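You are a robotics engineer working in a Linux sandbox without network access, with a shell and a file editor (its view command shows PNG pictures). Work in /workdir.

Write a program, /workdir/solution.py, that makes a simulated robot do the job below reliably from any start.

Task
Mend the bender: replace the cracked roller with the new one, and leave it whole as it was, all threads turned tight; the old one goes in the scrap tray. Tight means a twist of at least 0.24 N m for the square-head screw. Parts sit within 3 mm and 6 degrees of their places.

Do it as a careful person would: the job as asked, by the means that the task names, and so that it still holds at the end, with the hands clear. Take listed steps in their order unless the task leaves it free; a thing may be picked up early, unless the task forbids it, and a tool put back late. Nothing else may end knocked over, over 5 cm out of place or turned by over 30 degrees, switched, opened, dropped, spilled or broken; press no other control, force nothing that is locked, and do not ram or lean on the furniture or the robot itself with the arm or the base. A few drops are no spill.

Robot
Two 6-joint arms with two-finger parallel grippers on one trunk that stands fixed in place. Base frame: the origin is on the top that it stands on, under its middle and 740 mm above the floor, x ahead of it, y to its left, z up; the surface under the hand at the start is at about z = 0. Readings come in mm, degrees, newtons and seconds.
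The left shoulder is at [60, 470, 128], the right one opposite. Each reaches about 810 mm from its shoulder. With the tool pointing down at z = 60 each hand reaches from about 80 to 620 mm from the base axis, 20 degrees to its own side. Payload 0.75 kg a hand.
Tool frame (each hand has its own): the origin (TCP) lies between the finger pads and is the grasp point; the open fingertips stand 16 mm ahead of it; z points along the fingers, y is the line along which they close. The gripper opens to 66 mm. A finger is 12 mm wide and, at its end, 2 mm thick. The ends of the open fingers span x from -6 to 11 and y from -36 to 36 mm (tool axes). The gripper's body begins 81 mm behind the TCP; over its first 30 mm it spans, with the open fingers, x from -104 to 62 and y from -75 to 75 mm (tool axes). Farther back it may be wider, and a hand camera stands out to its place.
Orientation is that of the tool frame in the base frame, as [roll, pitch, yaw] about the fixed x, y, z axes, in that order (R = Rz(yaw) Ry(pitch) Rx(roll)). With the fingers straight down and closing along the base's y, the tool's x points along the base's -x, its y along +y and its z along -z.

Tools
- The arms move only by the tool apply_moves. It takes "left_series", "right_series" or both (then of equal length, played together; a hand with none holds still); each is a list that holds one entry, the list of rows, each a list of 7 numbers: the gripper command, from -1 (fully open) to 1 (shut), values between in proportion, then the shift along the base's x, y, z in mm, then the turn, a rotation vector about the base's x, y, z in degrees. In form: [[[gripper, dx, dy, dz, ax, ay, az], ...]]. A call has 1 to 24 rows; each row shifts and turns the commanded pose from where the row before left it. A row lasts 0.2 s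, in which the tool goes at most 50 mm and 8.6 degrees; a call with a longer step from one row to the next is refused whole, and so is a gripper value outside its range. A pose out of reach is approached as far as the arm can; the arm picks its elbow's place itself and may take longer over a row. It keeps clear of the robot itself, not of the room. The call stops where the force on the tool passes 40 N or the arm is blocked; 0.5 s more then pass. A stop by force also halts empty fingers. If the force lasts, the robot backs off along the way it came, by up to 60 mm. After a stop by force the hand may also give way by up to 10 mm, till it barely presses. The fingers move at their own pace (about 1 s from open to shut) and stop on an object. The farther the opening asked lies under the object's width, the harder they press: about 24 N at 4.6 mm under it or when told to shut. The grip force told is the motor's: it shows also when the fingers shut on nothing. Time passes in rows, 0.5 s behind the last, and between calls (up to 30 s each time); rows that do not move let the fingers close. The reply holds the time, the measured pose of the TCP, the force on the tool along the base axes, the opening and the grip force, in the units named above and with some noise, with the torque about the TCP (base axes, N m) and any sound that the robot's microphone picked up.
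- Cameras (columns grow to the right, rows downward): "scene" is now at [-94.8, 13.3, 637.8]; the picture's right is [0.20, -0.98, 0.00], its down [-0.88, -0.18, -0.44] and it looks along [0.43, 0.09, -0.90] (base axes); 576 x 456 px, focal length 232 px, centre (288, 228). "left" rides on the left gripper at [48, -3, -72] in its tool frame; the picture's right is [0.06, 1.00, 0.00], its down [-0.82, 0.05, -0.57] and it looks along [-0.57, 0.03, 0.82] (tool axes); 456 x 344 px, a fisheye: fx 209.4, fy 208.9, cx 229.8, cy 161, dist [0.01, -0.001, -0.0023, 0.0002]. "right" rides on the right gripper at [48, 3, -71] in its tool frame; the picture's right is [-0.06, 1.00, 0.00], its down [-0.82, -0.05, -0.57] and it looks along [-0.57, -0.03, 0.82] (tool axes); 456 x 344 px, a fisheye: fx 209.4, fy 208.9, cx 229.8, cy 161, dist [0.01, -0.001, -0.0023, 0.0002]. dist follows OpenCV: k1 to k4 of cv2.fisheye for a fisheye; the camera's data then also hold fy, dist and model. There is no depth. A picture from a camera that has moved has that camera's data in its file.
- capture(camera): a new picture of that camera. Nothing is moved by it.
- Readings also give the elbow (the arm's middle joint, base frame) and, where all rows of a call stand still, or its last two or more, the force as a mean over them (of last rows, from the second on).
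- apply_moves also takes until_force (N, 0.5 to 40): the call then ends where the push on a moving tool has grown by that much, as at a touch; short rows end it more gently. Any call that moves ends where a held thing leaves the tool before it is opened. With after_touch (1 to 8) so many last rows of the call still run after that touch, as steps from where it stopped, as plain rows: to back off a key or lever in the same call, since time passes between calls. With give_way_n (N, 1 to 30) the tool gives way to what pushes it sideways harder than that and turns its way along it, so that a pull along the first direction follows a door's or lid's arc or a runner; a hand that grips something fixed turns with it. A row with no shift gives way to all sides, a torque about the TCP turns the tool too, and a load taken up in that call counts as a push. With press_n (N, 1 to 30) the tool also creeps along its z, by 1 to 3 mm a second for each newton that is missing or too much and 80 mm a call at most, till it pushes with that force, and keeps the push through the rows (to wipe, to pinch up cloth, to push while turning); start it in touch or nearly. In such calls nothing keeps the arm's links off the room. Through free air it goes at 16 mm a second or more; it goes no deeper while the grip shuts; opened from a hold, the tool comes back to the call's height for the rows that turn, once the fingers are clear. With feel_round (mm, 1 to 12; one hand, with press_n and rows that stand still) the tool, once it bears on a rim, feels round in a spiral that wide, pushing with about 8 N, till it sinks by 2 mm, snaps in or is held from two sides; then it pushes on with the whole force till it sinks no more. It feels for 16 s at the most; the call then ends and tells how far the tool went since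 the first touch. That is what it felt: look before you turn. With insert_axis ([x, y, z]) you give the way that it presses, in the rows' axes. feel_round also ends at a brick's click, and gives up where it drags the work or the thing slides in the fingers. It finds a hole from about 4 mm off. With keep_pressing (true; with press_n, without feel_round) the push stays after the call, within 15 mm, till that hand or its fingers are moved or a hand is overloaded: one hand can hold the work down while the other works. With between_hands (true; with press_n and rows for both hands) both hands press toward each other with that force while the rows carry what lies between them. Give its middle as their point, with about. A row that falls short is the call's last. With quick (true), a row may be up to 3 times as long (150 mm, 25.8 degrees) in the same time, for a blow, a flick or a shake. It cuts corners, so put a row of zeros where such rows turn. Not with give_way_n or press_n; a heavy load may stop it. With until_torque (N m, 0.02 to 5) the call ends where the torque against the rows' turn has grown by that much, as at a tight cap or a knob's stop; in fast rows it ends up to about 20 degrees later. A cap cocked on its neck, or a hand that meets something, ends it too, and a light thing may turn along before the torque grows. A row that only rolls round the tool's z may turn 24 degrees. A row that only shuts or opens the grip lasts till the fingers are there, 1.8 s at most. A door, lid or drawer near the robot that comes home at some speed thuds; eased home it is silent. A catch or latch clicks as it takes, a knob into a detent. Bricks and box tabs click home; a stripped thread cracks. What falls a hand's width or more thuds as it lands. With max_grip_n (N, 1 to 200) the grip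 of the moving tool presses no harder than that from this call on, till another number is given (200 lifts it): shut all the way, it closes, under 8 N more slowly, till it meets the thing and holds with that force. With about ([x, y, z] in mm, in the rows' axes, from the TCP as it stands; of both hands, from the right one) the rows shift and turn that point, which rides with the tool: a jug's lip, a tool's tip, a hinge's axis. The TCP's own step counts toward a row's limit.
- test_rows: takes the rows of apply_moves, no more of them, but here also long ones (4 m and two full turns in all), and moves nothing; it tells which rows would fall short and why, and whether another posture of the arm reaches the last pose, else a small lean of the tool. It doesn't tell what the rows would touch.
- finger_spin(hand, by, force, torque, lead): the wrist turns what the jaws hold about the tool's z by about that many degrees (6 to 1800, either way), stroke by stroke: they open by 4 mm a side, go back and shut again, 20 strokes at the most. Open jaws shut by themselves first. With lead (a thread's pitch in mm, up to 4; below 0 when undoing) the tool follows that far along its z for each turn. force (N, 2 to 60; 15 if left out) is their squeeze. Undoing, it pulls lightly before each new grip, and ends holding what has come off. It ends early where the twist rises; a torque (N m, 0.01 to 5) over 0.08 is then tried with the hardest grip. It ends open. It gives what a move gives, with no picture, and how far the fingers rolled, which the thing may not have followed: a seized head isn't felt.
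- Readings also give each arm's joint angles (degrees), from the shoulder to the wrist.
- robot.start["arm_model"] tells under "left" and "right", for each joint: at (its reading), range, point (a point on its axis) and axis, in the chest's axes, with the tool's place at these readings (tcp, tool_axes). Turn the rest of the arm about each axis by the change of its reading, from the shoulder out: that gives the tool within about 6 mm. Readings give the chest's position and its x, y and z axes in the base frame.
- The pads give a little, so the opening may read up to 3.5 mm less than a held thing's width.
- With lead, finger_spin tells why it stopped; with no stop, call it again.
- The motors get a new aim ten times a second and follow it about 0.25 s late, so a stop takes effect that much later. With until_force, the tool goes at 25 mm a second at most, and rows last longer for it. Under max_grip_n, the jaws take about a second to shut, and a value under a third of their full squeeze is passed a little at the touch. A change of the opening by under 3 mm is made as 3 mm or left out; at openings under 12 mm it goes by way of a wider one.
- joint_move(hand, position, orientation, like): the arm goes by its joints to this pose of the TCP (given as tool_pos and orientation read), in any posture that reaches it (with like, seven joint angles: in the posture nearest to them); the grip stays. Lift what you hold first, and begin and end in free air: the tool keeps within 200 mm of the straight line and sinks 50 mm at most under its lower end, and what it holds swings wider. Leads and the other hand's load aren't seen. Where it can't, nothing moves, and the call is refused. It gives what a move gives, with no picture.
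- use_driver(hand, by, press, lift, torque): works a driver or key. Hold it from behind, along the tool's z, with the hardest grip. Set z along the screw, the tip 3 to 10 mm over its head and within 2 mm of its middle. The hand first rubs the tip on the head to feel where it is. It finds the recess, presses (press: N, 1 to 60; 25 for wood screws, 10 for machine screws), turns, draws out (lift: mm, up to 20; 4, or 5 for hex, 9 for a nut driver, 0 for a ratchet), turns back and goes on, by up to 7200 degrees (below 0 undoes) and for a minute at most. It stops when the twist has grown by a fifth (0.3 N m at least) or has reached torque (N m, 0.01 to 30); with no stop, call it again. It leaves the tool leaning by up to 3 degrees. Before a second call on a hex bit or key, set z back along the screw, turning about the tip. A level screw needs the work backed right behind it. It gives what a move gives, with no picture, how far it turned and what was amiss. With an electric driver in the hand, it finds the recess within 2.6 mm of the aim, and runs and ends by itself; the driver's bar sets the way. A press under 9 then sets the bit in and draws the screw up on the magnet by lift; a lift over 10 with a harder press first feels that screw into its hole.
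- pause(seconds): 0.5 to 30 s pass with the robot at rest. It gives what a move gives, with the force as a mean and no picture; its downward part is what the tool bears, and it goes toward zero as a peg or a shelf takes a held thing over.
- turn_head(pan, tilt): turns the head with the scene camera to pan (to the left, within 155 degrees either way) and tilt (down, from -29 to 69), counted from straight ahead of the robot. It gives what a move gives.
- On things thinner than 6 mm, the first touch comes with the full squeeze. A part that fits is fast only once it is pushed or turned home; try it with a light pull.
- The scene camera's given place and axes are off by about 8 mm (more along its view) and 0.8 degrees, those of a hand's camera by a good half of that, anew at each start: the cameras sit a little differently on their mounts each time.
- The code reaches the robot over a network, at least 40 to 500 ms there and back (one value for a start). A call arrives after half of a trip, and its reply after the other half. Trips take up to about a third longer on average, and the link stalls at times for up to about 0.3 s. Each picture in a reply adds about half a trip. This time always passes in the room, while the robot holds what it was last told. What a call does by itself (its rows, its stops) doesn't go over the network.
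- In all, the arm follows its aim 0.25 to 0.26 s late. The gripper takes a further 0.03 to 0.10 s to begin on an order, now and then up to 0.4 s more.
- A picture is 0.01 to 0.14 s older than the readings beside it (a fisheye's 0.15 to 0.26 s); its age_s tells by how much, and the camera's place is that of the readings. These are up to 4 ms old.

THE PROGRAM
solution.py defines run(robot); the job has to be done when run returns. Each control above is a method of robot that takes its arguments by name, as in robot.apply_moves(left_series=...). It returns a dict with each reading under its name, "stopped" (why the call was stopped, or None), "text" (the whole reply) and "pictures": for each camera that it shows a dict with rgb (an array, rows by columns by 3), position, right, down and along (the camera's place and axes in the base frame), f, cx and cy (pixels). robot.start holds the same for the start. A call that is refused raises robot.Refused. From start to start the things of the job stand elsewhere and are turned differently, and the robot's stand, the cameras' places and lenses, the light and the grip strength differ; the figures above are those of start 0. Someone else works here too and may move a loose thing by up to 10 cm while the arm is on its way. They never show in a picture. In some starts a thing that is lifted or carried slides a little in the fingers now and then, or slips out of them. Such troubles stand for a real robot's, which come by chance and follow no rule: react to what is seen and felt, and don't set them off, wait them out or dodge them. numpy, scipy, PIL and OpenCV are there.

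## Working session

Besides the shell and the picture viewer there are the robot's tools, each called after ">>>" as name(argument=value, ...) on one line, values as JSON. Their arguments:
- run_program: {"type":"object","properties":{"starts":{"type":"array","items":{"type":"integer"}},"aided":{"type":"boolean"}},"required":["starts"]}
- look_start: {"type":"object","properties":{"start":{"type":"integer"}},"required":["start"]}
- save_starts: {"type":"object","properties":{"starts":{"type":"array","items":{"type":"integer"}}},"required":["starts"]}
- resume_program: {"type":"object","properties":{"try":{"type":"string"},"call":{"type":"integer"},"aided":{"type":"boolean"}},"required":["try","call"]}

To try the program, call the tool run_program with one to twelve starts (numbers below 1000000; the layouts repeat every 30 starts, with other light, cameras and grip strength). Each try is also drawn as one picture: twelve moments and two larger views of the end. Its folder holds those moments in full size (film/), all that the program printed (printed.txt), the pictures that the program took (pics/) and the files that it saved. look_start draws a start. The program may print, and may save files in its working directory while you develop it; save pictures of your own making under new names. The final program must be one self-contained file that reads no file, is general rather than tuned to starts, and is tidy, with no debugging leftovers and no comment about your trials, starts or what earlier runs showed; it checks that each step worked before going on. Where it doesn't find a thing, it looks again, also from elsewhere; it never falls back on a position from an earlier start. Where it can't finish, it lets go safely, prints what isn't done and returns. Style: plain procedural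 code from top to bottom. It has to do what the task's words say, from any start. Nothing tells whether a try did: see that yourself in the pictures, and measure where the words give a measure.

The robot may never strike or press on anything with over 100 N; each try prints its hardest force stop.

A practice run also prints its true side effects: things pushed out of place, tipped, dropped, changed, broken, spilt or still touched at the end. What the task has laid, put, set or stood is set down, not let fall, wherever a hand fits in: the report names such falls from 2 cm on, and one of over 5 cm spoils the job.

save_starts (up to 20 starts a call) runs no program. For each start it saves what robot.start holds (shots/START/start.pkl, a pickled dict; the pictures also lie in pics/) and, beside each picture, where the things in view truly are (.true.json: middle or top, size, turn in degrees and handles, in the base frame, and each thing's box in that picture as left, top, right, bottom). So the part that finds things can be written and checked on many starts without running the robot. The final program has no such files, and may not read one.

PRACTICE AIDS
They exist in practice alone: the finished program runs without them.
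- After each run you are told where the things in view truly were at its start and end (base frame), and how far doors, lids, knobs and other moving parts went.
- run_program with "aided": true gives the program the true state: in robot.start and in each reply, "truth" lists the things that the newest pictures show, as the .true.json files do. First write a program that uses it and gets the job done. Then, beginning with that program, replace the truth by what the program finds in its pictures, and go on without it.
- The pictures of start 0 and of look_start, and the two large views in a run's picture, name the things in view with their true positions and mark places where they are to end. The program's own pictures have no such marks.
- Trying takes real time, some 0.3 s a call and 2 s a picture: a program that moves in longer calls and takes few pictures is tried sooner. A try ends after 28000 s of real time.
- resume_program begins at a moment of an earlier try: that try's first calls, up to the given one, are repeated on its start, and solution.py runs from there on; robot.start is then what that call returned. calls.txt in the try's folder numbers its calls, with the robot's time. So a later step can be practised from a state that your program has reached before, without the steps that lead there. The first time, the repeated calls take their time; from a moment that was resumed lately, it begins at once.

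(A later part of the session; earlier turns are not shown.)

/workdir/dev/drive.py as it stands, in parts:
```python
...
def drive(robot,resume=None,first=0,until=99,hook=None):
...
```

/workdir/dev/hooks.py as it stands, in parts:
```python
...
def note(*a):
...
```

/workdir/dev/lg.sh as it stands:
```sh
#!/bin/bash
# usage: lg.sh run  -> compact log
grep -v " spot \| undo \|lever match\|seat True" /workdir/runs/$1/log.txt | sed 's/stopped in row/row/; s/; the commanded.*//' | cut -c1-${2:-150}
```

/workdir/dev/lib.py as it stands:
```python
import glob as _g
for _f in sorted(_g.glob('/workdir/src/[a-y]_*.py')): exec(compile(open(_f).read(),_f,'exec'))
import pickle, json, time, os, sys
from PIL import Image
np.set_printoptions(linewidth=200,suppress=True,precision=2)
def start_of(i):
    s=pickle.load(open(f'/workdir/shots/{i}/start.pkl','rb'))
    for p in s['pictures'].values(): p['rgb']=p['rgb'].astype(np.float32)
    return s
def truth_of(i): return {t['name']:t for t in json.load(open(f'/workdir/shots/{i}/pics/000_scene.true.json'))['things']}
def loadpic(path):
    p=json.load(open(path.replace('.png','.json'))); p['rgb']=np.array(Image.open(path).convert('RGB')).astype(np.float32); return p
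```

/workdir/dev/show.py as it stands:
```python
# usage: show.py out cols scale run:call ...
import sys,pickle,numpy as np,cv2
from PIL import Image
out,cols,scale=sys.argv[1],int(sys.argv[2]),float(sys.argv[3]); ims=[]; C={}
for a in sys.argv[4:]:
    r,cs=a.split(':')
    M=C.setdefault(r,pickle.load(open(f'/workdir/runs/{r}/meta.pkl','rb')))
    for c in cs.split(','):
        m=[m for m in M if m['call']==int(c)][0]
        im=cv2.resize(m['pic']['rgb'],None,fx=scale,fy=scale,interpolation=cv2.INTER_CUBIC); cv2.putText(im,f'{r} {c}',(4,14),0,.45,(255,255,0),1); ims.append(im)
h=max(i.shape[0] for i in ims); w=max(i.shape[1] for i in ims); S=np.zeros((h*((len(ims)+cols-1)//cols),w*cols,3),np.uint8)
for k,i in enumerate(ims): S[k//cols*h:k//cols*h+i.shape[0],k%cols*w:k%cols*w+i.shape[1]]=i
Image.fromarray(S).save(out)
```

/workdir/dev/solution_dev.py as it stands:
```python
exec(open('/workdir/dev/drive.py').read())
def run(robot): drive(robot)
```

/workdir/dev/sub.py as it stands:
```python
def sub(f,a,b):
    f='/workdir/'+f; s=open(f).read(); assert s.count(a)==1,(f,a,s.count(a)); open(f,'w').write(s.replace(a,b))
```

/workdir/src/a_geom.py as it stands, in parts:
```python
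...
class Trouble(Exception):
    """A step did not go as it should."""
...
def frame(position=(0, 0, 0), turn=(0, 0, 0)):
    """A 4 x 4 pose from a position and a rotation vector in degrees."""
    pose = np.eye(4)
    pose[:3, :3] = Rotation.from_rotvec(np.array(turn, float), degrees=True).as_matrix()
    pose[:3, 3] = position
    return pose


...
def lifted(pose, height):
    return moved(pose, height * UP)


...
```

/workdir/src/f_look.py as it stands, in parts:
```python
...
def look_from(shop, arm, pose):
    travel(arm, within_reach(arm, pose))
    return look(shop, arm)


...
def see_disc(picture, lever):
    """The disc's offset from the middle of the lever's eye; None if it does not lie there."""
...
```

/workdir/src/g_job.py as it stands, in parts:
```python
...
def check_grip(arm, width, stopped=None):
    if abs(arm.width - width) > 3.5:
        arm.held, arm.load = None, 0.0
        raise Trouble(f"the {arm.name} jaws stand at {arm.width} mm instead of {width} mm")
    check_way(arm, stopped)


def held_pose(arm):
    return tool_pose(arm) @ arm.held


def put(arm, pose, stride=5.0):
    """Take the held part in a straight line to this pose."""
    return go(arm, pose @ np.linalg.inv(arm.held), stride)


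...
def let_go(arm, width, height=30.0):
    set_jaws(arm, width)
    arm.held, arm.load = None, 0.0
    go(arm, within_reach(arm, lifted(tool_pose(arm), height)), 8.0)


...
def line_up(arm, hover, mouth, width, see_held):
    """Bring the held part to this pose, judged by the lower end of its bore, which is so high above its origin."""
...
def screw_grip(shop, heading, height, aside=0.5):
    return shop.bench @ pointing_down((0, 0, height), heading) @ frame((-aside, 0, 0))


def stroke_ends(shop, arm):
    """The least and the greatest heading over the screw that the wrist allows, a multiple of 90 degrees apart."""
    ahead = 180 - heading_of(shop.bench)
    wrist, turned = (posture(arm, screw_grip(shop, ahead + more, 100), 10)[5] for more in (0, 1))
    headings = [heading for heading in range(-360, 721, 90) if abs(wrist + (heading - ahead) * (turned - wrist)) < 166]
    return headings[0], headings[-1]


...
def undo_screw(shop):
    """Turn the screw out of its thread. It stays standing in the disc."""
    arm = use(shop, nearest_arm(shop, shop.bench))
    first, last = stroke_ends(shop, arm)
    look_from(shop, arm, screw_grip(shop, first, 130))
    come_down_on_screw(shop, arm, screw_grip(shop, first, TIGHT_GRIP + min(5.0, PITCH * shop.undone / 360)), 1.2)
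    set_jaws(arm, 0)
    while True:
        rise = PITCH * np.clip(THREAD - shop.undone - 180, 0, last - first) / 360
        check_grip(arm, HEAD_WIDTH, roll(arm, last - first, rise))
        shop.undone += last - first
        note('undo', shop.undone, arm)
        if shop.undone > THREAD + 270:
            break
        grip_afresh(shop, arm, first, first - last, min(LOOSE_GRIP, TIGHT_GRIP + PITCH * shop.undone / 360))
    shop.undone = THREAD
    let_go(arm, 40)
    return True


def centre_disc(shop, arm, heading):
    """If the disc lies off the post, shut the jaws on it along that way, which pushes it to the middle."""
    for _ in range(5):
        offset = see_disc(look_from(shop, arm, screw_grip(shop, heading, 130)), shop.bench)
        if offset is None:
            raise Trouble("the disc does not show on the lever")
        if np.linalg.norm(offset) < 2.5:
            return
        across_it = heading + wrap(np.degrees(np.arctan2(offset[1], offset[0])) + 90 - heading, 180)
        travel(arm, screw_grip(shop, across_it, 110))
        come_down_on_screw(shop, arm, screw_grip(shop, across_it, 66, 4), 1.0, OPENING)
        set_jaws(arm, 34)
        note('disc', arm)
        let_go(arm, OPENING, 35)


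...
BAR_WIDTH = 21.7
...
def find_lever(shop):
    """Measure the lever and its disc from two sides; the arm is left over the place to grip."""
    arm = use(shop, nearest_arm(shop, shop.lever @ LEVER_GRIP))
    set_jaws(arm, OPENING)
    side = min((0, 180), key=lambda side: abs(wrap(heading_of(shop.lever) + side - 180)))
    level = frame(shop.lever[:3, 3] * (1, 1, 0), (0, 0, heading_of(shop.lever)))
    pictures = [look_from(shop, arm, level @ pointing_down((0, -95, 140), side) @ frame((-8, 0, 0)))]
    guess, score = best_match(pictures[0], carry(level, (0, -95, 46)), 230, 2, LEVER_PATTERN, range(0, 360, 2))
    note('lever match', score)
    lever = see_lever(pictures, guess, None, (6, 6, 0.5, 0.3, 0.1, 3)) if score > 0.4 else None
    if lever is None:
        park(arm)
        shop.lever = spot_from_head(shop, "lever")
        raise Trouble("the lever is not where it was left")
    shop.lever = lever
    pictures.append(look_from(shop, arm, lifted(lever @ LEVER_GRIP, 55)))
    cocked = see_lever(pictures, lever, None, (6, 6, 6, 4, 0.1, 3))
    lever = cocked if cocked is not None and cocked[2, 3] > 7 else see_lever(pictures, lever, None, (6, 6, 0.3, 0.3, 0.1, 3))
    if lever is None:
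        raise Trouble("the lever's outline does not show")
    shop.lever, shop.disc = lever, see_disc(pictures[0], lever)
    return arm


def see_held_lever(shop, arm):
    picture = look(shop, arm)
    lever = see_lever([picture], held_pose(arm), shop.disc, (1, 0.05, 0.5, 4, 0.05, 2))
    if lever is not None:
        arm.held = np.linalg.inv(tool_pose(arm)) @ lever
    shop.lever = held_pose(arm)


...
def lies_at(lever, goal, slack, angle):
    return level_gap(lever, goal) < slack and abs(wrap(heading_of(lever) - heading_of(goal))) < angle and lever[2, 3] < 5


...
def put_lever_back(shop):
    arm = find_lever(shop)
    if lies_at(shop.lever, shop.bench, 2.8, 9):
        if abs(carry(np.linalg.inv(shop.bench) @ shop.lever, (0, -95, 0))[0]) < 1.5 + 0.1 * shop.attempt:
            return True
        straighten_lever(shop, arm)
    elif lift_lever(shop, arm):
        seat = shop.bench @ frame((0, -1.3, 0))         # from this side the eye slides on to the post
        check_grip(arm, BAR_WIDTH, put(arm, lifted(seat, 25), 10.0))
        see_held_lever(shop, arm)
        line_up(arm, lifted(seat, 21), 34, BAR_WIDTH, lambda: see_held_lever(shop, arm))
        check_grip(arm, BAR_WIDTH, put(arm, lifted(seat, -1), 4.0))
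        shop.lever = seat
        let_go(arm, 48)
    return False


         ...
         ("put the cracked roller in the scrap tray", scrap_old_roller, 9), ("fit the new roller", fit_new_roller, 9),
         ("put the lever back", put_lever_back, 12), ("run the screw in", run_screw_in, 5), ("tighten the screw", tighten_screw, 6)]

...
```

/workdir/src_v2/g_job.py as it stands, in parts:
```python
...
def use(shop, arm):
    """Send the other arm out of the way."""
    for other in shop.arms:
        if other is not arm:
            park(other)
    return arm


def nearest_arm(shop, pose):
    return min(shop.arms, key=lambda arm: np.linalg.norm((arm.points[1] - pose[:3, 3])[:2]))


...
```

```bash
cd /workdir && for r in runs/02[4-7]_*; do awk -v r=$r '/lever match/{n=0;f=1;next} f&&/see lever/{n++; if(n==2){print r, $0; f=0}}' $r/log.txt; done | cut -c6-140; cat runs/027_start11/calls.txt | sed -n 204,212p | cut -c1-300
```

```text
024_start0 #75 165s  see lever [-0.1  2.   0.2] 0.00 0.70 err [-0.1  0.9 -0.4] yaw 0.2 tilt 1.5/0
024_start0 #99 206s  see lever [ 70.1 -16.9  -4.4] 0.00 0.72 err [ 2.1  0.3 -2.9] yaw -0.3 tilt 0.9/1
024_start0 #176 333s  see lever [ 70.2 -16.9  -4.6] 0.00 0.68 err [ 2.4  0.5 -3.1] yaw -0.3 tilt 1.5/1
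024_start0 #212 390s  see lever [-0.6  1.8  0.4] 0.00 0.70 err [-0.3  1.9 -0.1] yaw 0.4 tilt 1.2/0
024_start3 #73 150s  see lever [ 1.3 -0.9 -6.3] 0.00 0.67 err [ 1.3  0.  -6.8] yaw -0.6 tilt 2.1/0
024_start3 #97 190s  see lever [ 70.5 -15.6  -4.6] 0.00 0.70 err [ 2.7 -0.2 -3.1] yaw -0.7 tilt 1.4/1
024_start3 #202 358s  see lever [ 70.7 -16.7  -6.7] 0.00 0.68 err [ 3.  -0.9 -5.3] yaw -1.0 tilt 2.1/1
024_start3 #238 412s  see lever [ 0.5  0.4 -2.1] 0.00 0.73 err [-0.2  1.  -2.6] yaw 0.4 tilt 0.2/0
024_start9 #75 136s  see lever [ 0.2  0.9 -2. ] 0.00 0.64 err [ 0.1  0.6 -2.5] yaw -0.1 tilt 0.1/0
024_start9 #102 170s  see lever [ 70.3 -17.2  -5.3] 0.00 0.64 err [ 1.5  0.2 -3.8] yaw -0.3 tilt 1.5/1
024_start9 #197 293s  see lever [ 70.3 -17.1  -5.6] 0.00 0.59 err [ 1.5  0.2 -4.1] yaw -0.3 tilt 1.3/1
024_start9 #218 321s  see lever [ 70.8 -20.3  -5.5] 0.00 0.66 err [ 1.   0.4 -4. ] yaw 0.2 tilt 1.3/1
024_start9 #257 367s  see lever [ 0.5  0.3 -2.8] 0.00 0.62 err [ 0.4  1.  -2.3] yaw -0.3 tilt 0.0/0
025_start2 #73 148s  see lever [-0.   1.1  1.5] 0.00 0.82 err [-0.   0.2  1. ] yaw 0.2 tilt 1.3/0
025_start2 #98 188s  see lever [ 71.1 -14.3  -2.3] 0.00 0.85 err [ 1.1 -0.4 -0.8] yaw -0.2 tilt 0.4/1
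025_start4 #77 164s  see lever [ 0.2  0.5 -0.5] 0.00 0.85 err [ 0.2 -0.1 -1. ] yaw 0.0 tilt 0.5/0
025_start4 #108 213s  see lever [ 68.2 -16.5  -2.9] 0.00 0.91 err [ 1.3 -0.3 -1.4] yaw -0.4 tilt 0.9/1
025_start4 #200 362s  see lever [ 68.3 -16.2  -2.1] 0.00 0.90 err [ 1.3 -0.2 -0.6] yaw -0.3 tilt 0.6/1
025_start4 #277 475s  see lever [ 0.8 -0.6  7.9] 0.00 0.85 err [ 0.7 -0.4 -3.7] yaw -0.5 tilt 4.5/6
025_start4 #339 568s  see lever [-1.2 -1.8  9.1] 0.00 0.85 err [ 0.8  0.1 -2.6] yaw -0.4 tilt 5.1/6
025_start4 #373 620s  see lever [-0.5  1.1  1. ] 0.00 0.84 err [0.5 0.3 0.5] yaw 0.1 tilt 1.1/0
025_start6 #81 143s  see lever [0.1 0.9 0.6] 0.00 0.79 err [ 0.1 -0.3  0. ] yaw 0.1 tilt 1.8/0
025_start6 #108 177s  see lever [ 71.3 -15.5  -1. ] 0.00 0.85 err [ 0.9 -0.3  0.5] yaw -0.2 tilt 0.9/1
025_start6 #211 306s  see lever [ 71.1 -16.2  -2.3] 0.00 0.86 err [ 1.1 -0.2 -0.8] yaw -0.4 tilt 0.6/1
025_start6 #250 352s  see lever [-0.1  0.4 -0.6] 0.00 0.81 err [ 0.9  0.6 -1.1] yaw -0.2 tilt 0.9/0
025_start7 #76 143s  see lever [ 0.1  0.1 -0.5] 0.00 0.87 err [ 0.1 -0.6 -1. ] yaw 0.0 tilt 0.7/0
025_start7 #102 179s  see lever [ 70.7 -15.3  -4. ] 0.00 0.90 err [ 1.9 -1.  -2.5] yaw -0.7 tilt 1.3/1
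025_start7 #178 283s  see lever [ 70.8 -15.2  -3.6] 0.00 0.89 err [ 1.8 -1.2 -2.1] yaw -0.7 tilt 0.8/1
025_start7 #220 336s  see lever [-0.4  1.1  1.1] 0.00 0.86 err [-0.4  0.   0.6] yaw 0.3 tilt 1.4/0
026_start4 #201 363s  see lever [ 68.4 -15.9  -2. ] 0.00 0.92 err [ 1.2 -0.2 -0.5] yaw -0.3 tilt 0.1/1
026_start4 #248 432s  see lever [-0.1  1.1  0.2] 0.00 0.83 err [-0.1  0.3 -0.3] yaw 0.3 tilt 0.9/0
026_start4 #309 525s  see lever [0.2 1.5 1.7] 0.00 0.83 err [-0.1  0.6  1.2] yaw 0.4 tilt 1.2/0
026_start4 #351 587s  see lever [-0.4  0.5 -0.6] 0.00 0.84 err [-0.4 -0.1 -1.1] yaw 0.1 tilt 0.7/0
026_start4 #393 653s  see lever [0.  1.5 1.2] 0.00 0.87 err [0.7 0.7 0.7] yaw -0.2 tilt 1.0/0
026_start4 #441 724s  see lever [ 0.1  0.2 -0.3] 0.00 0.86 err [ 0.1  0.6 -0.8] yaw 0.3 tilt 0.6/0
026_start4 #463 762s  see lever [-0.2  0.2  0.5] 0.00 0.84 err [1.1 0.2 0. ] yaw -0.3 tilt 1.3/0
026_start4 #511 832s  see lever [-0.3  0.8  0.4] 0.00 0.89 err [-0.9  0.  -0.1] yaw 0.4 tilt 0.9/0
026_start4 #564 914s  see lever [-0.2  1.5  1.4] 0.00 0.89 err [-0.5  0.7  0.9] yaw 0.1 tilt 1.0/0
027_start10 #74 143s  see lever [ 0.3  0.4 -0.6] 0.00 0.85 err [ 0.2 -0.2 -1.1] yaw -0.0 tilt 0.8/0
027_start10 #104 184s  see lever [ 69.3 -16.1  -2.7] 0.00 0.93 err [ 2.3 -0.2 -1.2] yaw -0.6 tilt 0.6/1
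027_start10 #183 298s  see lever [ 69.3 -16.   -2.2] 0.00 0.83 err [ 2.2 -0.3 -0.7] yaw -0.6 tilt 0.1/1
027_start10 #215 341s  see lever [-0.2  0.6  0.6] 0.00 0.89 err [0.8 0.7 0.1] yaw -0.5 tilt 1.2/0
027_start11 #78 145s  see lever [0.1 0.4 0. ] 0.00 0.84 err [ 0.1 -0.5 -0.5] yaw 0.1 tilt 1.2/0
027_start11 #103 180s  see lever [ 69.2 -12.1  -1.5] 0.00 0.92 err [ 1.1  0.7 -0. ] yaw 0.2 tilt 0.4/1
027_start11 #187 296s  see lever [ 69.3 -12.5  -2.4] 0.00 0.86 err [ 1.2  0.4 -0.9] yaw 0.2 tilt 0.5/1
027_start11 #220 341s  see lever [1.  1.7 6. ] 0.00 0.93 err [ 0.9  0.5 -3.6] yaw -0.6 tilt 3.5/4
027_start12 #77 142s  see lever [ 0.3  0.2 -1. ] 0.00 0.89 err [ 0.3  0.  -1.5] yaw -0.2 tilt 0.0/0
027_start12 #104 179s  see lever [ 70.7 -15.8  -1.5] 0.00 0.89 err [ 1.5 -0.  -0. ] yaw -0.2 tilt 0.1/1
027_start12 #183 282s  see lever [ 70.7 -15.4  -0.7] 0.00 0.86 err [1.5 0.2 0.8] yaw -0.2 tilt 0.2/1
027_start12 #208 316s  see lever [ 70.8 -18.1  -1.7] 0.00 0.91 err [ 0.2  0.5 -0.2] yaw 0.4 tilt 0.1/1
027_start12 #239 355s  see lever [-0.2  0.2 -0.2] 0.00 0.94 err [ 0.8  0.7 -0.7] yaw -0.4 tilt 0.4/0
027_start13 #74 139s  see lever [-0.1  0.2  0.8] 0.00 0.80 err [-0.1 -0.9  0.3] yaw 0.1 tilt 1.5/0
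027_start13 #93 167s  see lever [ 0.2 -0.2  0.4] 0.00 0.75 err [ 0.5 -0.1 -0.1] yaw -0.4 tilt 1.2/0
027_start13 #122 205s  see lever [ 70.2 -16.6  -4.9] 0.00 0.83 err [ 1.4 -1.2 -3.4] yaw -0.8 tilt 1.4/1
027_start13 #202 309s  see lever [ 70.2 -16.3  -4.3] 0.00 0.87 err [ 1.4 -1.  -2.8] yaw -0.7 tilt 1.2/1
027_start13 #243 360s  see lever [0.4 0.2 1.3] 0.00 0.79 err [-0.6 -0.   0.8] yaw 0.3 tilt 1.7/0
027_start14 #76 168s  see lever [ 0.9 -0.5 -3.2] 0.00 0.81 err [ 0.9 -0.4 -3.7] yaw -0.4 tilt 0.5/0
027_start14 #100 210s  see lever [ 68.9 -15.6  -5. ] 0.00 0.89 err [ 1.1 -0.3 -3.5] yaw -0.1 tilt 1.3/1
027_start14 #185 356s  see lever [ 68.9 -15.5  -4.7] 0.00 0.89 err [ 1.  -0.3 -3.2] yaw -0.1 tilt 1.1/1
027_start14 #218 411s  see lever [0.2 0.3 0.4] 0.00 0.84 err [ 0.2 -0.  -0.1] yaw -0.3 tilt 1.9/0
027_start2 #75 150s  see lever [0.1 1.1 1.1] 0.00 0.81 err [0.1 0.2 0.6] yaw 0.1 tilt 1.2/0
027_start2 #101 191s  see lever [ 70.7 -13.3  -1.7] 0.00 0.84 err [ 0.5 -0.5 -0.2] yaw 0.1 tilt 0.1/1
027_start2 #213 370s  see lever [ 70.7 -13.6  -2.5] 0.00 0.83 err [ 0.7 -0.6 -1. ] yaw -0.0 tilt 0.7/1
027_start2 #243 415s  see lever [0.4 2.  8. ] 0.00 0.80 err [-0.3  0.3 -1.6] yaw 0.3 tilt 4.3/5
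027_start2 #271 457s  see lever [0.2 1.6 7.6] 0.00 0.77 err [-0.5 -0.  -2. ] yaw 0.3 tilt 4.2/5
027_start2 #303 504s  see lever [0.5 1.9 7.3] 0.00 0.83 err [ 0.5  0.4 -2.3] yaw -0.1 tilt 4.0/5
027_start2 #332 547s  see lever [-0.2  0.3  0.5] 0.00 0.83 err [0.7 0.5 0. ] yaw 0.0 tilt 1.0/0
027_start5 #74 157s  see lever [-0.2  1.7  2.4] 0.00 0.82 err [-0.2  0.2  1.9] yaw 0.1 tilt 2.2/0
027_start5 #100 200s  see lever [ 69.5 -16.3  -4. ] 0.00 0.86 err [ 1.8  0.1 -2.5] yaw -0.5 tilt 1.4/1
027_start5 #184 342s  see lever [ 65.6 -15.4  -2.3] 0.00 0.81 err [ 1.4 -0.2 -0.8] yaw -0.4 tilt 0.1/1
027_start5 #221 399s  see lever [-0.1  0.5  0.8] 0.00 0.85 err [-0.7  0.6  0.3] yaw 0.4 tilt 1.2/0
027_start8 #74 147s  see lever [ 0.3  0.5 -0.2] 0.00 0.87 err [ 0.3 -0.2 -0.7] yaw -0.0 tilt 0.9/0
027_start8 #99 184s  see lever [ 69.9 -15.7  -1.6] 0.00 0.89 err [ 1.8  0.1 -0.1] yaw -0.5 tilt 0.3/1
027_start8 #192 315s  see lever [ 70.  -15.6  -1.5] 0.00 0.89 err [ 1.7 -0.   0. ] yaw -0.5 tilt 0.1/1
027_start8 #228 366s  see lever [0.1 0.4 0.2] 0.00 0.89 err [ 0.1  0.6 -0.3] yaw -0.0 tilt 1.1/0
204 318.2 s apply_moves
205 319.4 s pause
206 319.6 s capture
207 321.6 s apply_moves
208 323.1 s apply_moves
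209 324.6 s apply_moves
210 325.9 s apply_moves
211 327.2 s apply_moves
212 330.7 s apply_moves
```

```bash
cd /workdir && python3 dev/show.py pics/v1.png 2 1.5 027_start11:206,215,220,224
```

```text
(no output)
```

View /workdir/pics/v1.png

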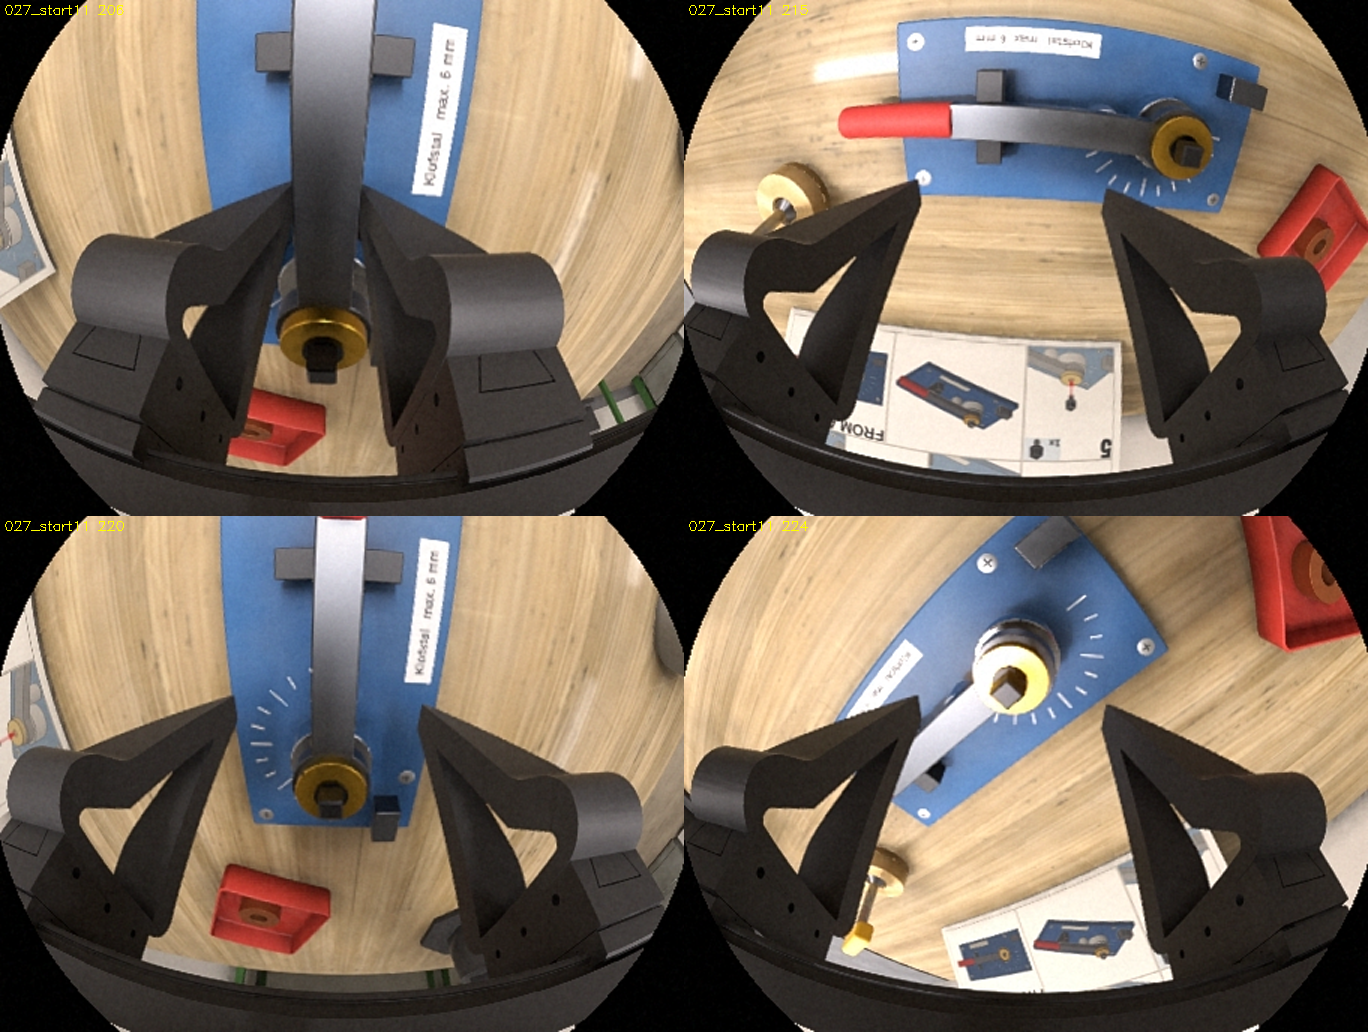

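```bash
cd /workdir && cp -r src src_v3 && python3 - <<'E'
exec(open('dev/sub.py').read())
sub('src/g_job.py',"cocked[2, 3] > 7 else","cocked[2, 3] > 4 else")
sub('src/g_job.py',"< angle and lever[2, 3] < 5","< angle and lever[2, 3] < 4")
sub('src/g_job.py',"""        seat = shop.bench @ frame((0, -1.3, 0))         # from this side the eye slides on to the post
        check_grip(arm, BAR_WIDTH, put(arm, lifted(seat, 25), 10.0))
        see_held_lever(shop, arm)
        line_up(arm, lifted(seat, 21), 34, BAR_WIDTH, lambda: see_held_lever(shop, arm))
        check_grip(arm, BAR_WIDTH, put(arm, lifted(seat, -1), 4.0))
        shop.lever = seat
        let_go(arm, 48)
""","""        hover = shop.bench @ frame((0, -1, 21))
        check_grip(arm, BAR_WIDTH, put(arm, lifted(hover, 4), 10.0))
        see_held_lever(shop, arm)
        line_up(arm, hover, 34, BAR_WIDTH, lambda: see_held_lever(shop, arm))
        for along in (-1, 3, -3, 0):         # sliding to and fro takes the eye off the post's rim
            check_grip(arm, BAR_WIDTH, put(arm, shop.bench @ frame((0, along, -1)), 4.0))
            note('slide', (held_pose(arm) - shop.bench)[:3, 3], arm)
        shop.lever = shop.bench
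        let_go(arm, 48)
""")
sub('src/g_job.py',"""    for _ in range(5):
        offset = see_disc(look_from(shop, arm, screw_grip(shop, heading, 130)), shop.bench)
        if offset is None:
            raise Trouble("the disc does not show on the lever")
""","""    for _ in range(5):
        sights = (see_disc(look_from(shop, arm, screw_grip(shop, heading + turn, 130)), shop.bench) for turn in (0, 90, -90))
        offset = next((sight for sight in sights if sight is not None), None)
        if offset is None:
            raise Trouble("the disc does not show on the lever")
""")
sub('src/g_job.py',"""    arm = use(shop, nearest_arm(shop, shop.bench))
    last, first = stroke_ends(shop, arm)
""","""    if shop.attempt and not put_lever_back(shop):
        return False
    arm = use(shop, nearest_arm(shop, shop.bench))
    last, first = stroke_ends(shop, arm)
""")
sub('src/g_job.py','run_screw_in, 5)','run_screw_in, 9)')
E
cat > solution.py <<'E'
exec(open('/workdir/dev/drive.py').read())
def run(robot): drive(robot,resume='027_start11',first=5)
E
grep SNAP runs/027_start2/log.txt runs/025_start4/log.txt
```

```text
runs/027_start2/log.txt:#0 0s SNAP 0
runs/027_start2/log.txt:#20 29s SNAP 1
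runs/027_start2/log.txt:#64 133s SNAP 2
runs/027_start2/log.txt:#101 191s SNAP 3
runs/027_start2/log.txt:#135 246s SNAP 4
runs/027_start2/log.txt:#204 355s SNAP 5
runs/027_start2/log.txt:#332 547s SNAP 6
runs/027_start2/log.txt:#396 686s SNAP 7
runs/025_start4/log.txt:#0 0s SNAP 0
runs/025_start4/log.txt:#20 32s SNAP 1
runs/025_start4/log.txt:#66 144s SNAP 2
runs/025_start4/log.txt:#108 213s SNAP 3
runs/025_start4/log.txt:#142 267s SNAP 4
runs/025_start4/log.txt:#191 346s SNAP 5
runs/025_start4/log.txt:#373 620s SNAP 6
runs/025_start4/log.txt:#437 771s SNAP 7
```

>>> resume_program(try="027_start11", call=176, aided=true)

```text
start 11: the program ran to its end; ended at 507 s after 130 calls; force stops 0; side effects: none; picture: runs/028_start11/film.png
truly, at the start (base frame, mm): new roller middle [96.0, -48.0, 11.0], turned -133.0 degrees; bending lever middle [305.0, 50.0, 32.0], turned -90.0 degrees; cover disc middle [305.0, 145.0, 51.0], turned -90.0 degrees; square-head screw middle [305.0, 145.0, 55.0], turned -90.0 degrees; cracked roller middle [305.0, 145.0, 23.0], turned -90.0 degrees; bender scrap top [384.0, 388.0, 4.0], turned -111.0 degrees; scrap tray middle [384.0, 388.0, 18.0], turned -111.0 degrees; box key middle [377.0, -157.0, 63.0], turned -80.0 degrees; reinforcing bar middle [345.0, -774.0, 17.0], turned -90.0 degrees; key stand middle [377.0, -157.0, 14.0], turned -80.0 degrees; bar rack middle [345.0, -795.0, 10.0], turned -90.0 degrees; reinforcing bar middle [345.0, -816.0, 17.0], turned -90.0 degrees
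truly, at the end (base frame, mm): new roller middle [305.0, 145.0, 23.0], turned -86.0 degrees; bending lever middle [304.0, 49.0, 32.0], turned -90.0 degrees; cover disc middle [305.0, 145.0, 51.0], turned -89.0 degrees; square-head screw middle [305.0, 145.0, 55.0], turned -30.0 degrees; cracked roller middle [388.0, 379.0, 15.0], turned 145.0 degrees; bender scrap top [384.0, 388.0, 4.0], turned -111.0 degrees; scrap tray middle [384.0, 388.0, 18.0], turned -111.0 degrees; box key middle [377.0, -157.0, 63.0], turned -80.0 degrees; key stand middle [377.0, -157.0, 14.0], turned -80.0 degrees
The screw was twisted with 0.45 N m.
```

```bash
cd /workdir && dev/lg.sh 028_start11 170; sed -n '/SNAP 5/,/SNAP 6/p' runs/027_start2/log.txt | cut -c1-150
cat > solution.py <<'E'
exec(open('/workdir/dev/drive.py').read())
def run(robot): drive(robot,resume='027_start2',first=5,until=6)
E
```

```text
#176 0s SNAP 5
#181 286s look n 146 jump [ 3.3 -0.2  0.3]
#181 286s  see lever [ 69.1 -11.7  -0.2] 0.00 0.92 err [1.  1.1 1.3] yaw 0.3 tilt 0.1/1
#186 294s  see lever [ 69.3 -12.   -1.4] 0.00 0.90 err [1.1 0.6 0.1] yaw 0.3 tilt 0.1/1
#186 294s  see lever [ 69.2 -11.8  -0.3] 0.00 0.91 err [1.  0.8 1.2] yaw 0.3 tilt 0.0/1
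#186 294s  see disc [ 68.6 -12.3  -0.3] 0.57 0.68 err [ 0.6 -0.4  1.2] tilt 0.0/1 screw [0. 0. 4.] 1
#195 306s  see lever [67.9 -9.8 20.4] 0.00 0.73 err [0.8 0.1 0.9] yaw 0.3 tilt 1.3/0
#198 309s  see lever [-1.   0.3 20.1] 0.00 0.69 err [-0.1  0.7  1.6] yaw -0.1 tilt 0.8/1
#201 313s  see lever [ 0.2  0.2 19.7] 0.00 0.73 err [0.3 0.8 1.2] yaw -0.2 tilt 0.3/2
#201 313s hover [ 0.2  1.  -1.3] [ 0.3  0.2 -0.2]
#204 316s  see lever [-0.1 -0.7 20.6] 0.00 0.72 err [0.  0.9 2.1] yaw 0.0 tilt 0.4/2
#204 316s hover [ 0.1  0.1 -0.4] [0.2 0.3 0. ]
#205 318s slide [-0.5 -0.9  2.4] [left [309.5  80.8  55. ] z[ 0.2 -1.8] h-87 F[-0.  4.  6.] M-0.05 w21.8]
#206 320s slide [-0.4 -0.  -0.9] [left [308.6  82.2  52.4] z[ 0.5 -2.4] h-88 F[ 5. -9. -2.] M-0.07 w21.8]
#207 320s slide [-0.5 -0.6  0.2] [left [308.8  81.1  52.9] z[ 0.7 -1.9] h-88 F[-2.  6. -6.] M-0.03 w21.8]
#208 321s slide [-0.5 -0.5  0.5] [left [308.8  81.1  53.1] z[ 0.6 -1.8] h-88 F[ 2.  0. -0.] M0.00 w21.8]
#216 333s  see lever [-0.3  0.2 -0.2] 0.00 0.97 err [ 0.7  1.1 -0.7] yaw -0.2 tilt 0.1/0
#220 339s  see lever [-0.2  0.5  0.6] 0.00 0.84 err [0.8 0.4 0.1] yaw -0.0 tilt 1.6/0
#220 339s  see lever [-0.1 -0.4 -0.3] 0.00 0.87 err [ 0.9  0.3 -0.8] yaw -0.2 tilt 0.1/0
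#220 339s  see disc [-0.1  0.9 -0.3] 0.54 0.71 err [-0.1  0.9 -0.8] tilt 0.1/0 screw [0. 0. 9.] 0
#220 339s SNAP 6
#224 347s look n 164 jump [-5.2  3.5 -1.9]
#224 347s  see disc [-0.4 -1.3 -0. ] 0.33 0.54 err [-0.4 -1.3 -0.5] tilt 0.0/0 screw [0. 0. 9.] 0
#238 369s flats [left [307.1 144.2  82.8] z[-0.2 -0.1] h-177 F[-0. -1.  0.] M-0.01 w10.7]
#248 386s flats [left [306.4 145.6  83.8] z[0.  0.1] h-87 F[ 0. -0. -0.] M0.00 w10.7]
#250 393s in 0 [left [304.  142.4  82.5] z[-0.1 -0. ] h3 F[-0. -3. 13.] M0.03 w10.7] None
#255 407s in 270 [left [304.7 142.4  80.5] z[-0.5  0.1] h3 F[ 0. -4.  0.] M-0.02 w10.7] None
#260 421s in 540 [left [305.8 142.2  79.5] z[-0.2  0.6] h3 F[ 0. -1.  0.] M0.06 w10.7] None
#265 435s in 810 [left [304.8 142.1  80.1] z[-0.1  0.1] h2 F[-2. -3. -0.] M0.00 w10.7] None
#271 453s in 1080 [left [303.5 142.5  79.7] z[-0.1  0.1] h3 F[-1. -4.  5.] M0.03 w10.7] None
#278 470s STOP apply_moves row 11 (left hand): the torque grew by the amount asked
#278 470s in 1350 [left [310.9 141.9  77.7] z[ 0.2 -0.4] h172 F[-1.  3. -1.] M-0.09 w10.7] row 11 (left hand): the torque grew by the amount asked
#280 472s SNAP 7
#295 494s flats [-2.  0.  5.] [left [308.  144.3  76.4] z[-0.2  0.1] h172 F[ 0. -2.  1.] M0.04 w10.7]
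#296 495s tight [left [307.9 144.2  76.4] z[-0.2 -0. ] h169 F[ 0. -2.  1.] M0.21 w10.7]
#297 495s tight [left [307.9 144.   76.4] z[-0.2  0.1] h165 F[-0. -2. -0.] M0.20 w10.7]
#298 496s tight [left [307.8 143.8  76.3] z[-0.2  0. ] h161 F[ 0. -2. -1.] M0.26 w11.0]
#299 497s tight [left [307.7 143.7  76.3] z[-0.3 -0. ] h158 F[-1. -3.  1.] M0.36 w11.0]
#300 498s tight [left [307.6 143.5  76.3] z[-0.3 -0. ] h154 F[-1. -2.  0.] M0.41 w11.0]
#301 499s tight [left [307.5 143.4  76.3] z[-0.3 -0. ] h150 F[-2.  1.  1.] M0.46 w11.0]
#306 506s END
#204 355s SNAP 5
#209 362s lever match 1.2464311754381334
#209 362s  see lever [ 70.5 -12.7  -0.1] 0.00 0.90 err [0.4 0.1 1.4] yaw 0.1 tilt 0.2/1
#213 370s  see lever [ 70.7 -13.6  -2.5] 0.00 0.83 err [ 0.7 -0.6 -1. ] yaw -0.0 tilt 0.7/1
#213 370s  see lever [ 70.8 -13.   -0.8] 0.00 0.84 err [ 0.7 -0.3  0.7] yaw 0.0 tilt 0.2/1
#213 370s  see disc [ 70.4 -13.   -0.8] 0.57 0.62 err [0.4 0.1 0.7] tilt 0.2/1 screw [0. 0. 4.] 1
#222 382s  see lever [72.4 -8.1 23.8] 0.00 0.74 err [ 1.3 -0.6  1.2] yaw -0.2 tilt 4.2/4
#225 386s  see lever [-0.2  0.9 22.5] 0.00 0.77 err [-0.2  0.1  1.9] yaw -0.2 tilt 0.9/1
#228 390s  see lever [ 0.2  0.9 20.6] 0.00 0.76 err [0.2 0.2 1.1] yaw 0.4 tilt 0.8/0
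#228 390s hover [ 0.3  1.7 -0.4] [0.8 0.1 0.4]
#231 394s  see lever [-0.4 -0.6 21.1] 0.00 0.78 err [0.5 0.1 1.6] yaw 0.0 tilt 0.1/1
#231 394s hover [-0.5  0.7  0.1] [ 0.1 -0.   0. ]
#239 408s lever match 1.3831966915646114
#239 408s  see lever [ 2.4 -0.9 -0.1] 0.00 0.93 err [ 1.7 -0.3 -9.6] yaw -0.8 tilt 0.2/5
#243 415s  see lever [0.4 2.  8. ] 0.00 0.80 err [-0.3  0.3 -1.6] yaw 0.3 tilt 4.3/5
#243 415s  see disc [1.1 3.4 8.2] 0.57 0.81 err [ 1.   2.6 -1.5] tilt 4.3/5 screw [0. 0. 4.] 5
#252 428s  see lever [ 0.4  4.3 25.9] 0.00 0.74 err [0.6 0.6 0.4] yaw -0.2 tilt 2.6/1
#255 431s  see lever [ 0.2 -1.  22.4] 0.00 0.75 err [0.1 1.  0.9] yaw -0.0 tilt 0.5/1
#258 435s  see lever [-0.5 -1.1 20.8] 0.00 0.78 err [0.5 0.6 1.3] yaw -0.0 tilt 0.1/0
#258 435s hover [-0.5  0.2 -0.2] [ 0.1 -0.  -0. ]
#266 448s lever match 1.3920434900232264
#266 448s  see lever [ 2.4 -1.3 -0.1] 0.00 0.88 err [ 1.7 -0.6 -9.6] yaw -0.8 tilt 0.2/5
#271 457s  see lever [0.2 1.6 7.6] 0.00 0.77 err [-0.5 -0.  -2. ] yaw 0.3 tilt 4.2/5
#271 457s  see disc [1.2 3.4 7.8] 0.58 0.76 err [ 1.1  2.7 -1.8] tilt 4.2/5 screw [ 0. -1.  5.] 5
#280 469s  see lever [ 0.2  5.5 25.6] 0.00 0.67 err [0.4 0.8 1. ] yaw 0.1 tilt 2.6/1
#283 472s  see lever [-0.2  1.5 22.6] 0.00 0.70 err [-0.2  0.8  0.1] yaw -0.1 tilt 0.8/1
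#286 476s  see lever [-1.4 -0.7 20.4] 0.00 0.79 err [-0.3  0.7  0.9] yaw 0.3 tilt 1.2/1
#286 476s hover [-1.3  1.3 -0.6] [-1.2  0.1  0.3]
#289 480s  see lever [ 0.3 -0.5 21. ] 0.00 0.73 err [-0.3  0.3  0.5] yaw 0.8 tilt 0.2/0
#289 480s hover [0.4 0.9 0. ] [-0.1  0.1 -0.2]
#298 495s lever match 1.3888203388935811
#298 495s  see lever [ 2.5 -0.8 -0.1] 0.00 0.87 err [ 2.5 -0.1 -9.6] yaw -1.2 tilt 0.1/5
#303 504s  see lever [0.5 1.9 7.3] 0.00 0.83 err [ 0.5  0.4 -2.3] yaw -0.1 tilt 4.0/5
#303 504s  see disc [1.3 3.8 7.5] 0.58 0.76 err [ 0.3  2.3 -2.1] tilt 4.0/5 screw [-1. -1.  4.] 5
#312 516s  see lever [ 0.4  4.5 25.3] 0.00 0.74 err [0.2 0.7 0.7] yaw -0.1 tilt 2.8/1
#315 519s  see lever [-0.7  0.8 21.6] 0.00 0.71 err [-0.7  0.3  0.1] yaw 0.2 tilt 0.4/1
#318 523s  see lever [-0.2 -1.  20.3] 0.00 0.76 err [-0.3  0.2  0.8] yaw 0.3 tilt 1.0/1
#318 523s hover [-0.3  0.8 -0.7] [-1.  -0.1  0.3]
#327 538s lever match 1.334663102433488
#327 538s  see lever [-0.3 -0.2 -0.1] 0.00 0.91 err [ 0.7  0.6 -0.6] yaw -0.1 tilt 0.0/0
#332 547s  see lever [-0.2  0.3  0.5] 0.00 0.83 err [0.7 0.5 0. ] yaw 0.0 tilt 1.0/0
#332 547s  see lever [-0.2 -0.1 -0.1] 0.00 0.77 err [ 0.8  0.5 -0.6] yaw -0.1 tilt 0.1/0
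#332 547s  see disc [ 0.6  0.7 -0.1] 0.57 0.64 err [ 0.6  1.6 -0.6] tilt 0.1/0 screw [0. 1. 9.] 0
#332 547s SNAP 6
```

>>> resume_program(try="027_start2", call=204, aided=true)

```text
start 2: the program ran to its end; ended at 439 s after 56 calls; force stops 0; side effects: none; picture: runs/029_start2/film.png
truly, at the start (base frame, mm): new roller middle [204.0, -268.0, 11.0], turned 157.0 degrees; bending lever middle [205.0, 50.0, 32.0], turned -90.0 degrees; cover disc middle [205.0, 145.0, 51.0], turned -90.0 degrees; square-head screw middle [205.0, 145.0, 55.0], turned -90.0 degrees; cracked roller middle [205.0, 145.0, 23.0], turned -90.0 degrees; bender scrap top [306.0, 385.0, 4.0], turned -113.0 degrees; scrap tray middle [306.0, 385.0, 18.0], turned -113.0 degrees; reinforcing bar middle [245.0, -774.0, 17.0], turned -90.0 degrees; bar rack middle [245.0, -795.0, 10.0], turned -90.0 degrees; box key middle [194.0, -130.0, 63.0], turned -85.0 degrees; reinforcing bar middle [245.0, -816.0, 17.0], turned -90.0 degrees; key stand middle [194.0, -130.0, 14.0], turned -85.0 degrees
truly, at the end (base frame, mm): new roller middle [205.0, 145.0, 23.0], turned -68.0 degrees; bending lever middle [204.0, 49.0, 32.0], turned -90.0 degrees; cover disc middle [205.0, 144.0, 51.0], turned -90.0 degrees; square-head screw middle [205.0, 145.0, 60.0], turned -1.0 degrees; cracked roller middle [312.0, 393.0, 15.0], turned 140.0 degrees; bender scrap top [306.0, 385.0, 4.0], turned -113.0 degrees; scrap tray middle [306.0, 385.0, 18.0], turned -113.0 degrees; box key middle [194.0, -130.0, 63.0], turned -85.0 degrees; key stand middle [194.0, -130.0, 14.0], turned -85.0 degrees; reinforcing bar middle [245.0, -774.0, 17.0], turned -90.0 degrees
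```

```bash
cd /workdir && dev/lg.sh 029_start2 170; cp dev/solution_dev.py solution.py
```

```text
#204 0s SNAP 5
#209 362s  see lever [ 70.4 -12.7  -0.1] 0.00 0.90 err [0.2 0.1 1.4] yaw 0.2 tilt 0.2/1
#214 370s  see lever [ 70.6 -13.7  -2.7] 0.00 0.88 err [ 0.6 -0.7 -1.2] yaw -0.0 tilt 0.7/1
#214 370s  see lever [ 70.8 -13.1  -0.9] 0.00 0.85 err [ 0.6 -0.4  0.6] yaw 0.0 tilt 0.1/1
#214 370s  see disc [ 70.7 -13.   -0.9] 0.57 0.62 err [0.8 0.1 0.6] tilt 0.1/1 screw [0. 0. 4.] 1
#224 384s  see lever [70.3 -8.3 24.5] 0.00 0.74 err [ 1.8 -0.5  0.9] yaw -0.8 tilt 4.0/4
#227 388s  see lever [-0.6  0.7 21.8] 0.00 0.76 err [-0.5  0.   1.3] yaw 0.4 tilt 0.9/1
#230 392s  see lever [-0.8  0.5 20.2] 0.00 0.77 err [ 0.2 -0.1  1.7] yaw 0.1 tilt 0.6/1
#230 392s hover [-0.8  1.2 -0.8] [0.6 0.  0.1]
#233 396s  see lever [-0.9 -0.2 21.5] 0.00 0.79 err [0.2 0.4 1. ] yaw 0.1 tilt 0.3/0
#233 396s hover [-0.8  0.7  0.5] [0.3 0.1 0.1]
#236 400s  see lever [-1.1 -0.4 20.2] 0.00 0.77 err [0.8 0.3 1.7] yaw -0.1 tilt 0.1/0
#236 400s hover [-1.2  0.6 -0.8] [ 0.  -0.1 -0.1]
#239 404s  see lever [ 0.7 -0.2 19.9] 0.00 0.76 err [0.9 0.6 1.4] yaw 0.1 tilt 0.3/1
#239 404s hover [ 0.9  0.9 -1.1] [-0.1  0.3  0.1]
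#242 408s  see lever [ 0.2 -1.3 20.2] 0.00 0.78 err [1.2 0.4 1.7] yaw -0.2 tilt 0.1/0
#242 408s hover [ 0.2 -0.4 -0.8] [ 0.  -0.  -0.2]
#243 411s slide [ 0.7 -1.2  3.1] [left [208.   85.5  57.1] z[-0.  -4.3] h-91 F[-1.  5.  9.] M-0.04 w21.6]
#244 412s slide [ 0.5 -0.8 -0.2] [left [207.7  86.2  54.1] z[ 0.1 -4.6] h-91 F[ 2. -4.  6.] M-0.05 w21.6]
#245 413s slide [ 0.  -0.9  1. ] [left [207.7  85.5  54.6] z[-0.2 -3.9] h-90 F[-3.  9. -1.] M-0.10 w21.6]
#246 414s slide [ 0.3 -1.   0.6] [left [208.   85.4  54.2] z[-0.2 -3.9] h-90 F[-0.  2.  9.] M-0.06 w21.6]
#254 427s  see lever [-0.1 -0.2 -0.1] 0.00 0.89 err [ 0.9  0.6 -0.6] yaw -0.3 tilt 0.1/0
#258 434s  see lever [-0.2  0.2  0.4] 0.00 0.83 err [ 0.8  0.5 -0.1] yaw -0.2 tilt 0.8/0
#258 434s  see lever [-0.  -0.2 -0.1] 0.00 0.83 err [ 1.   0.6 -0.6] yaw -0.4 tilt 0.1/0
#258 434s  see disc [ 0.2  0.6 -0.1] 0.56 0.68 err [ 0.2  1.6 -0.6] tilt 0.1/0 screw [0. 1. 9.] 0
#260 439s END
```

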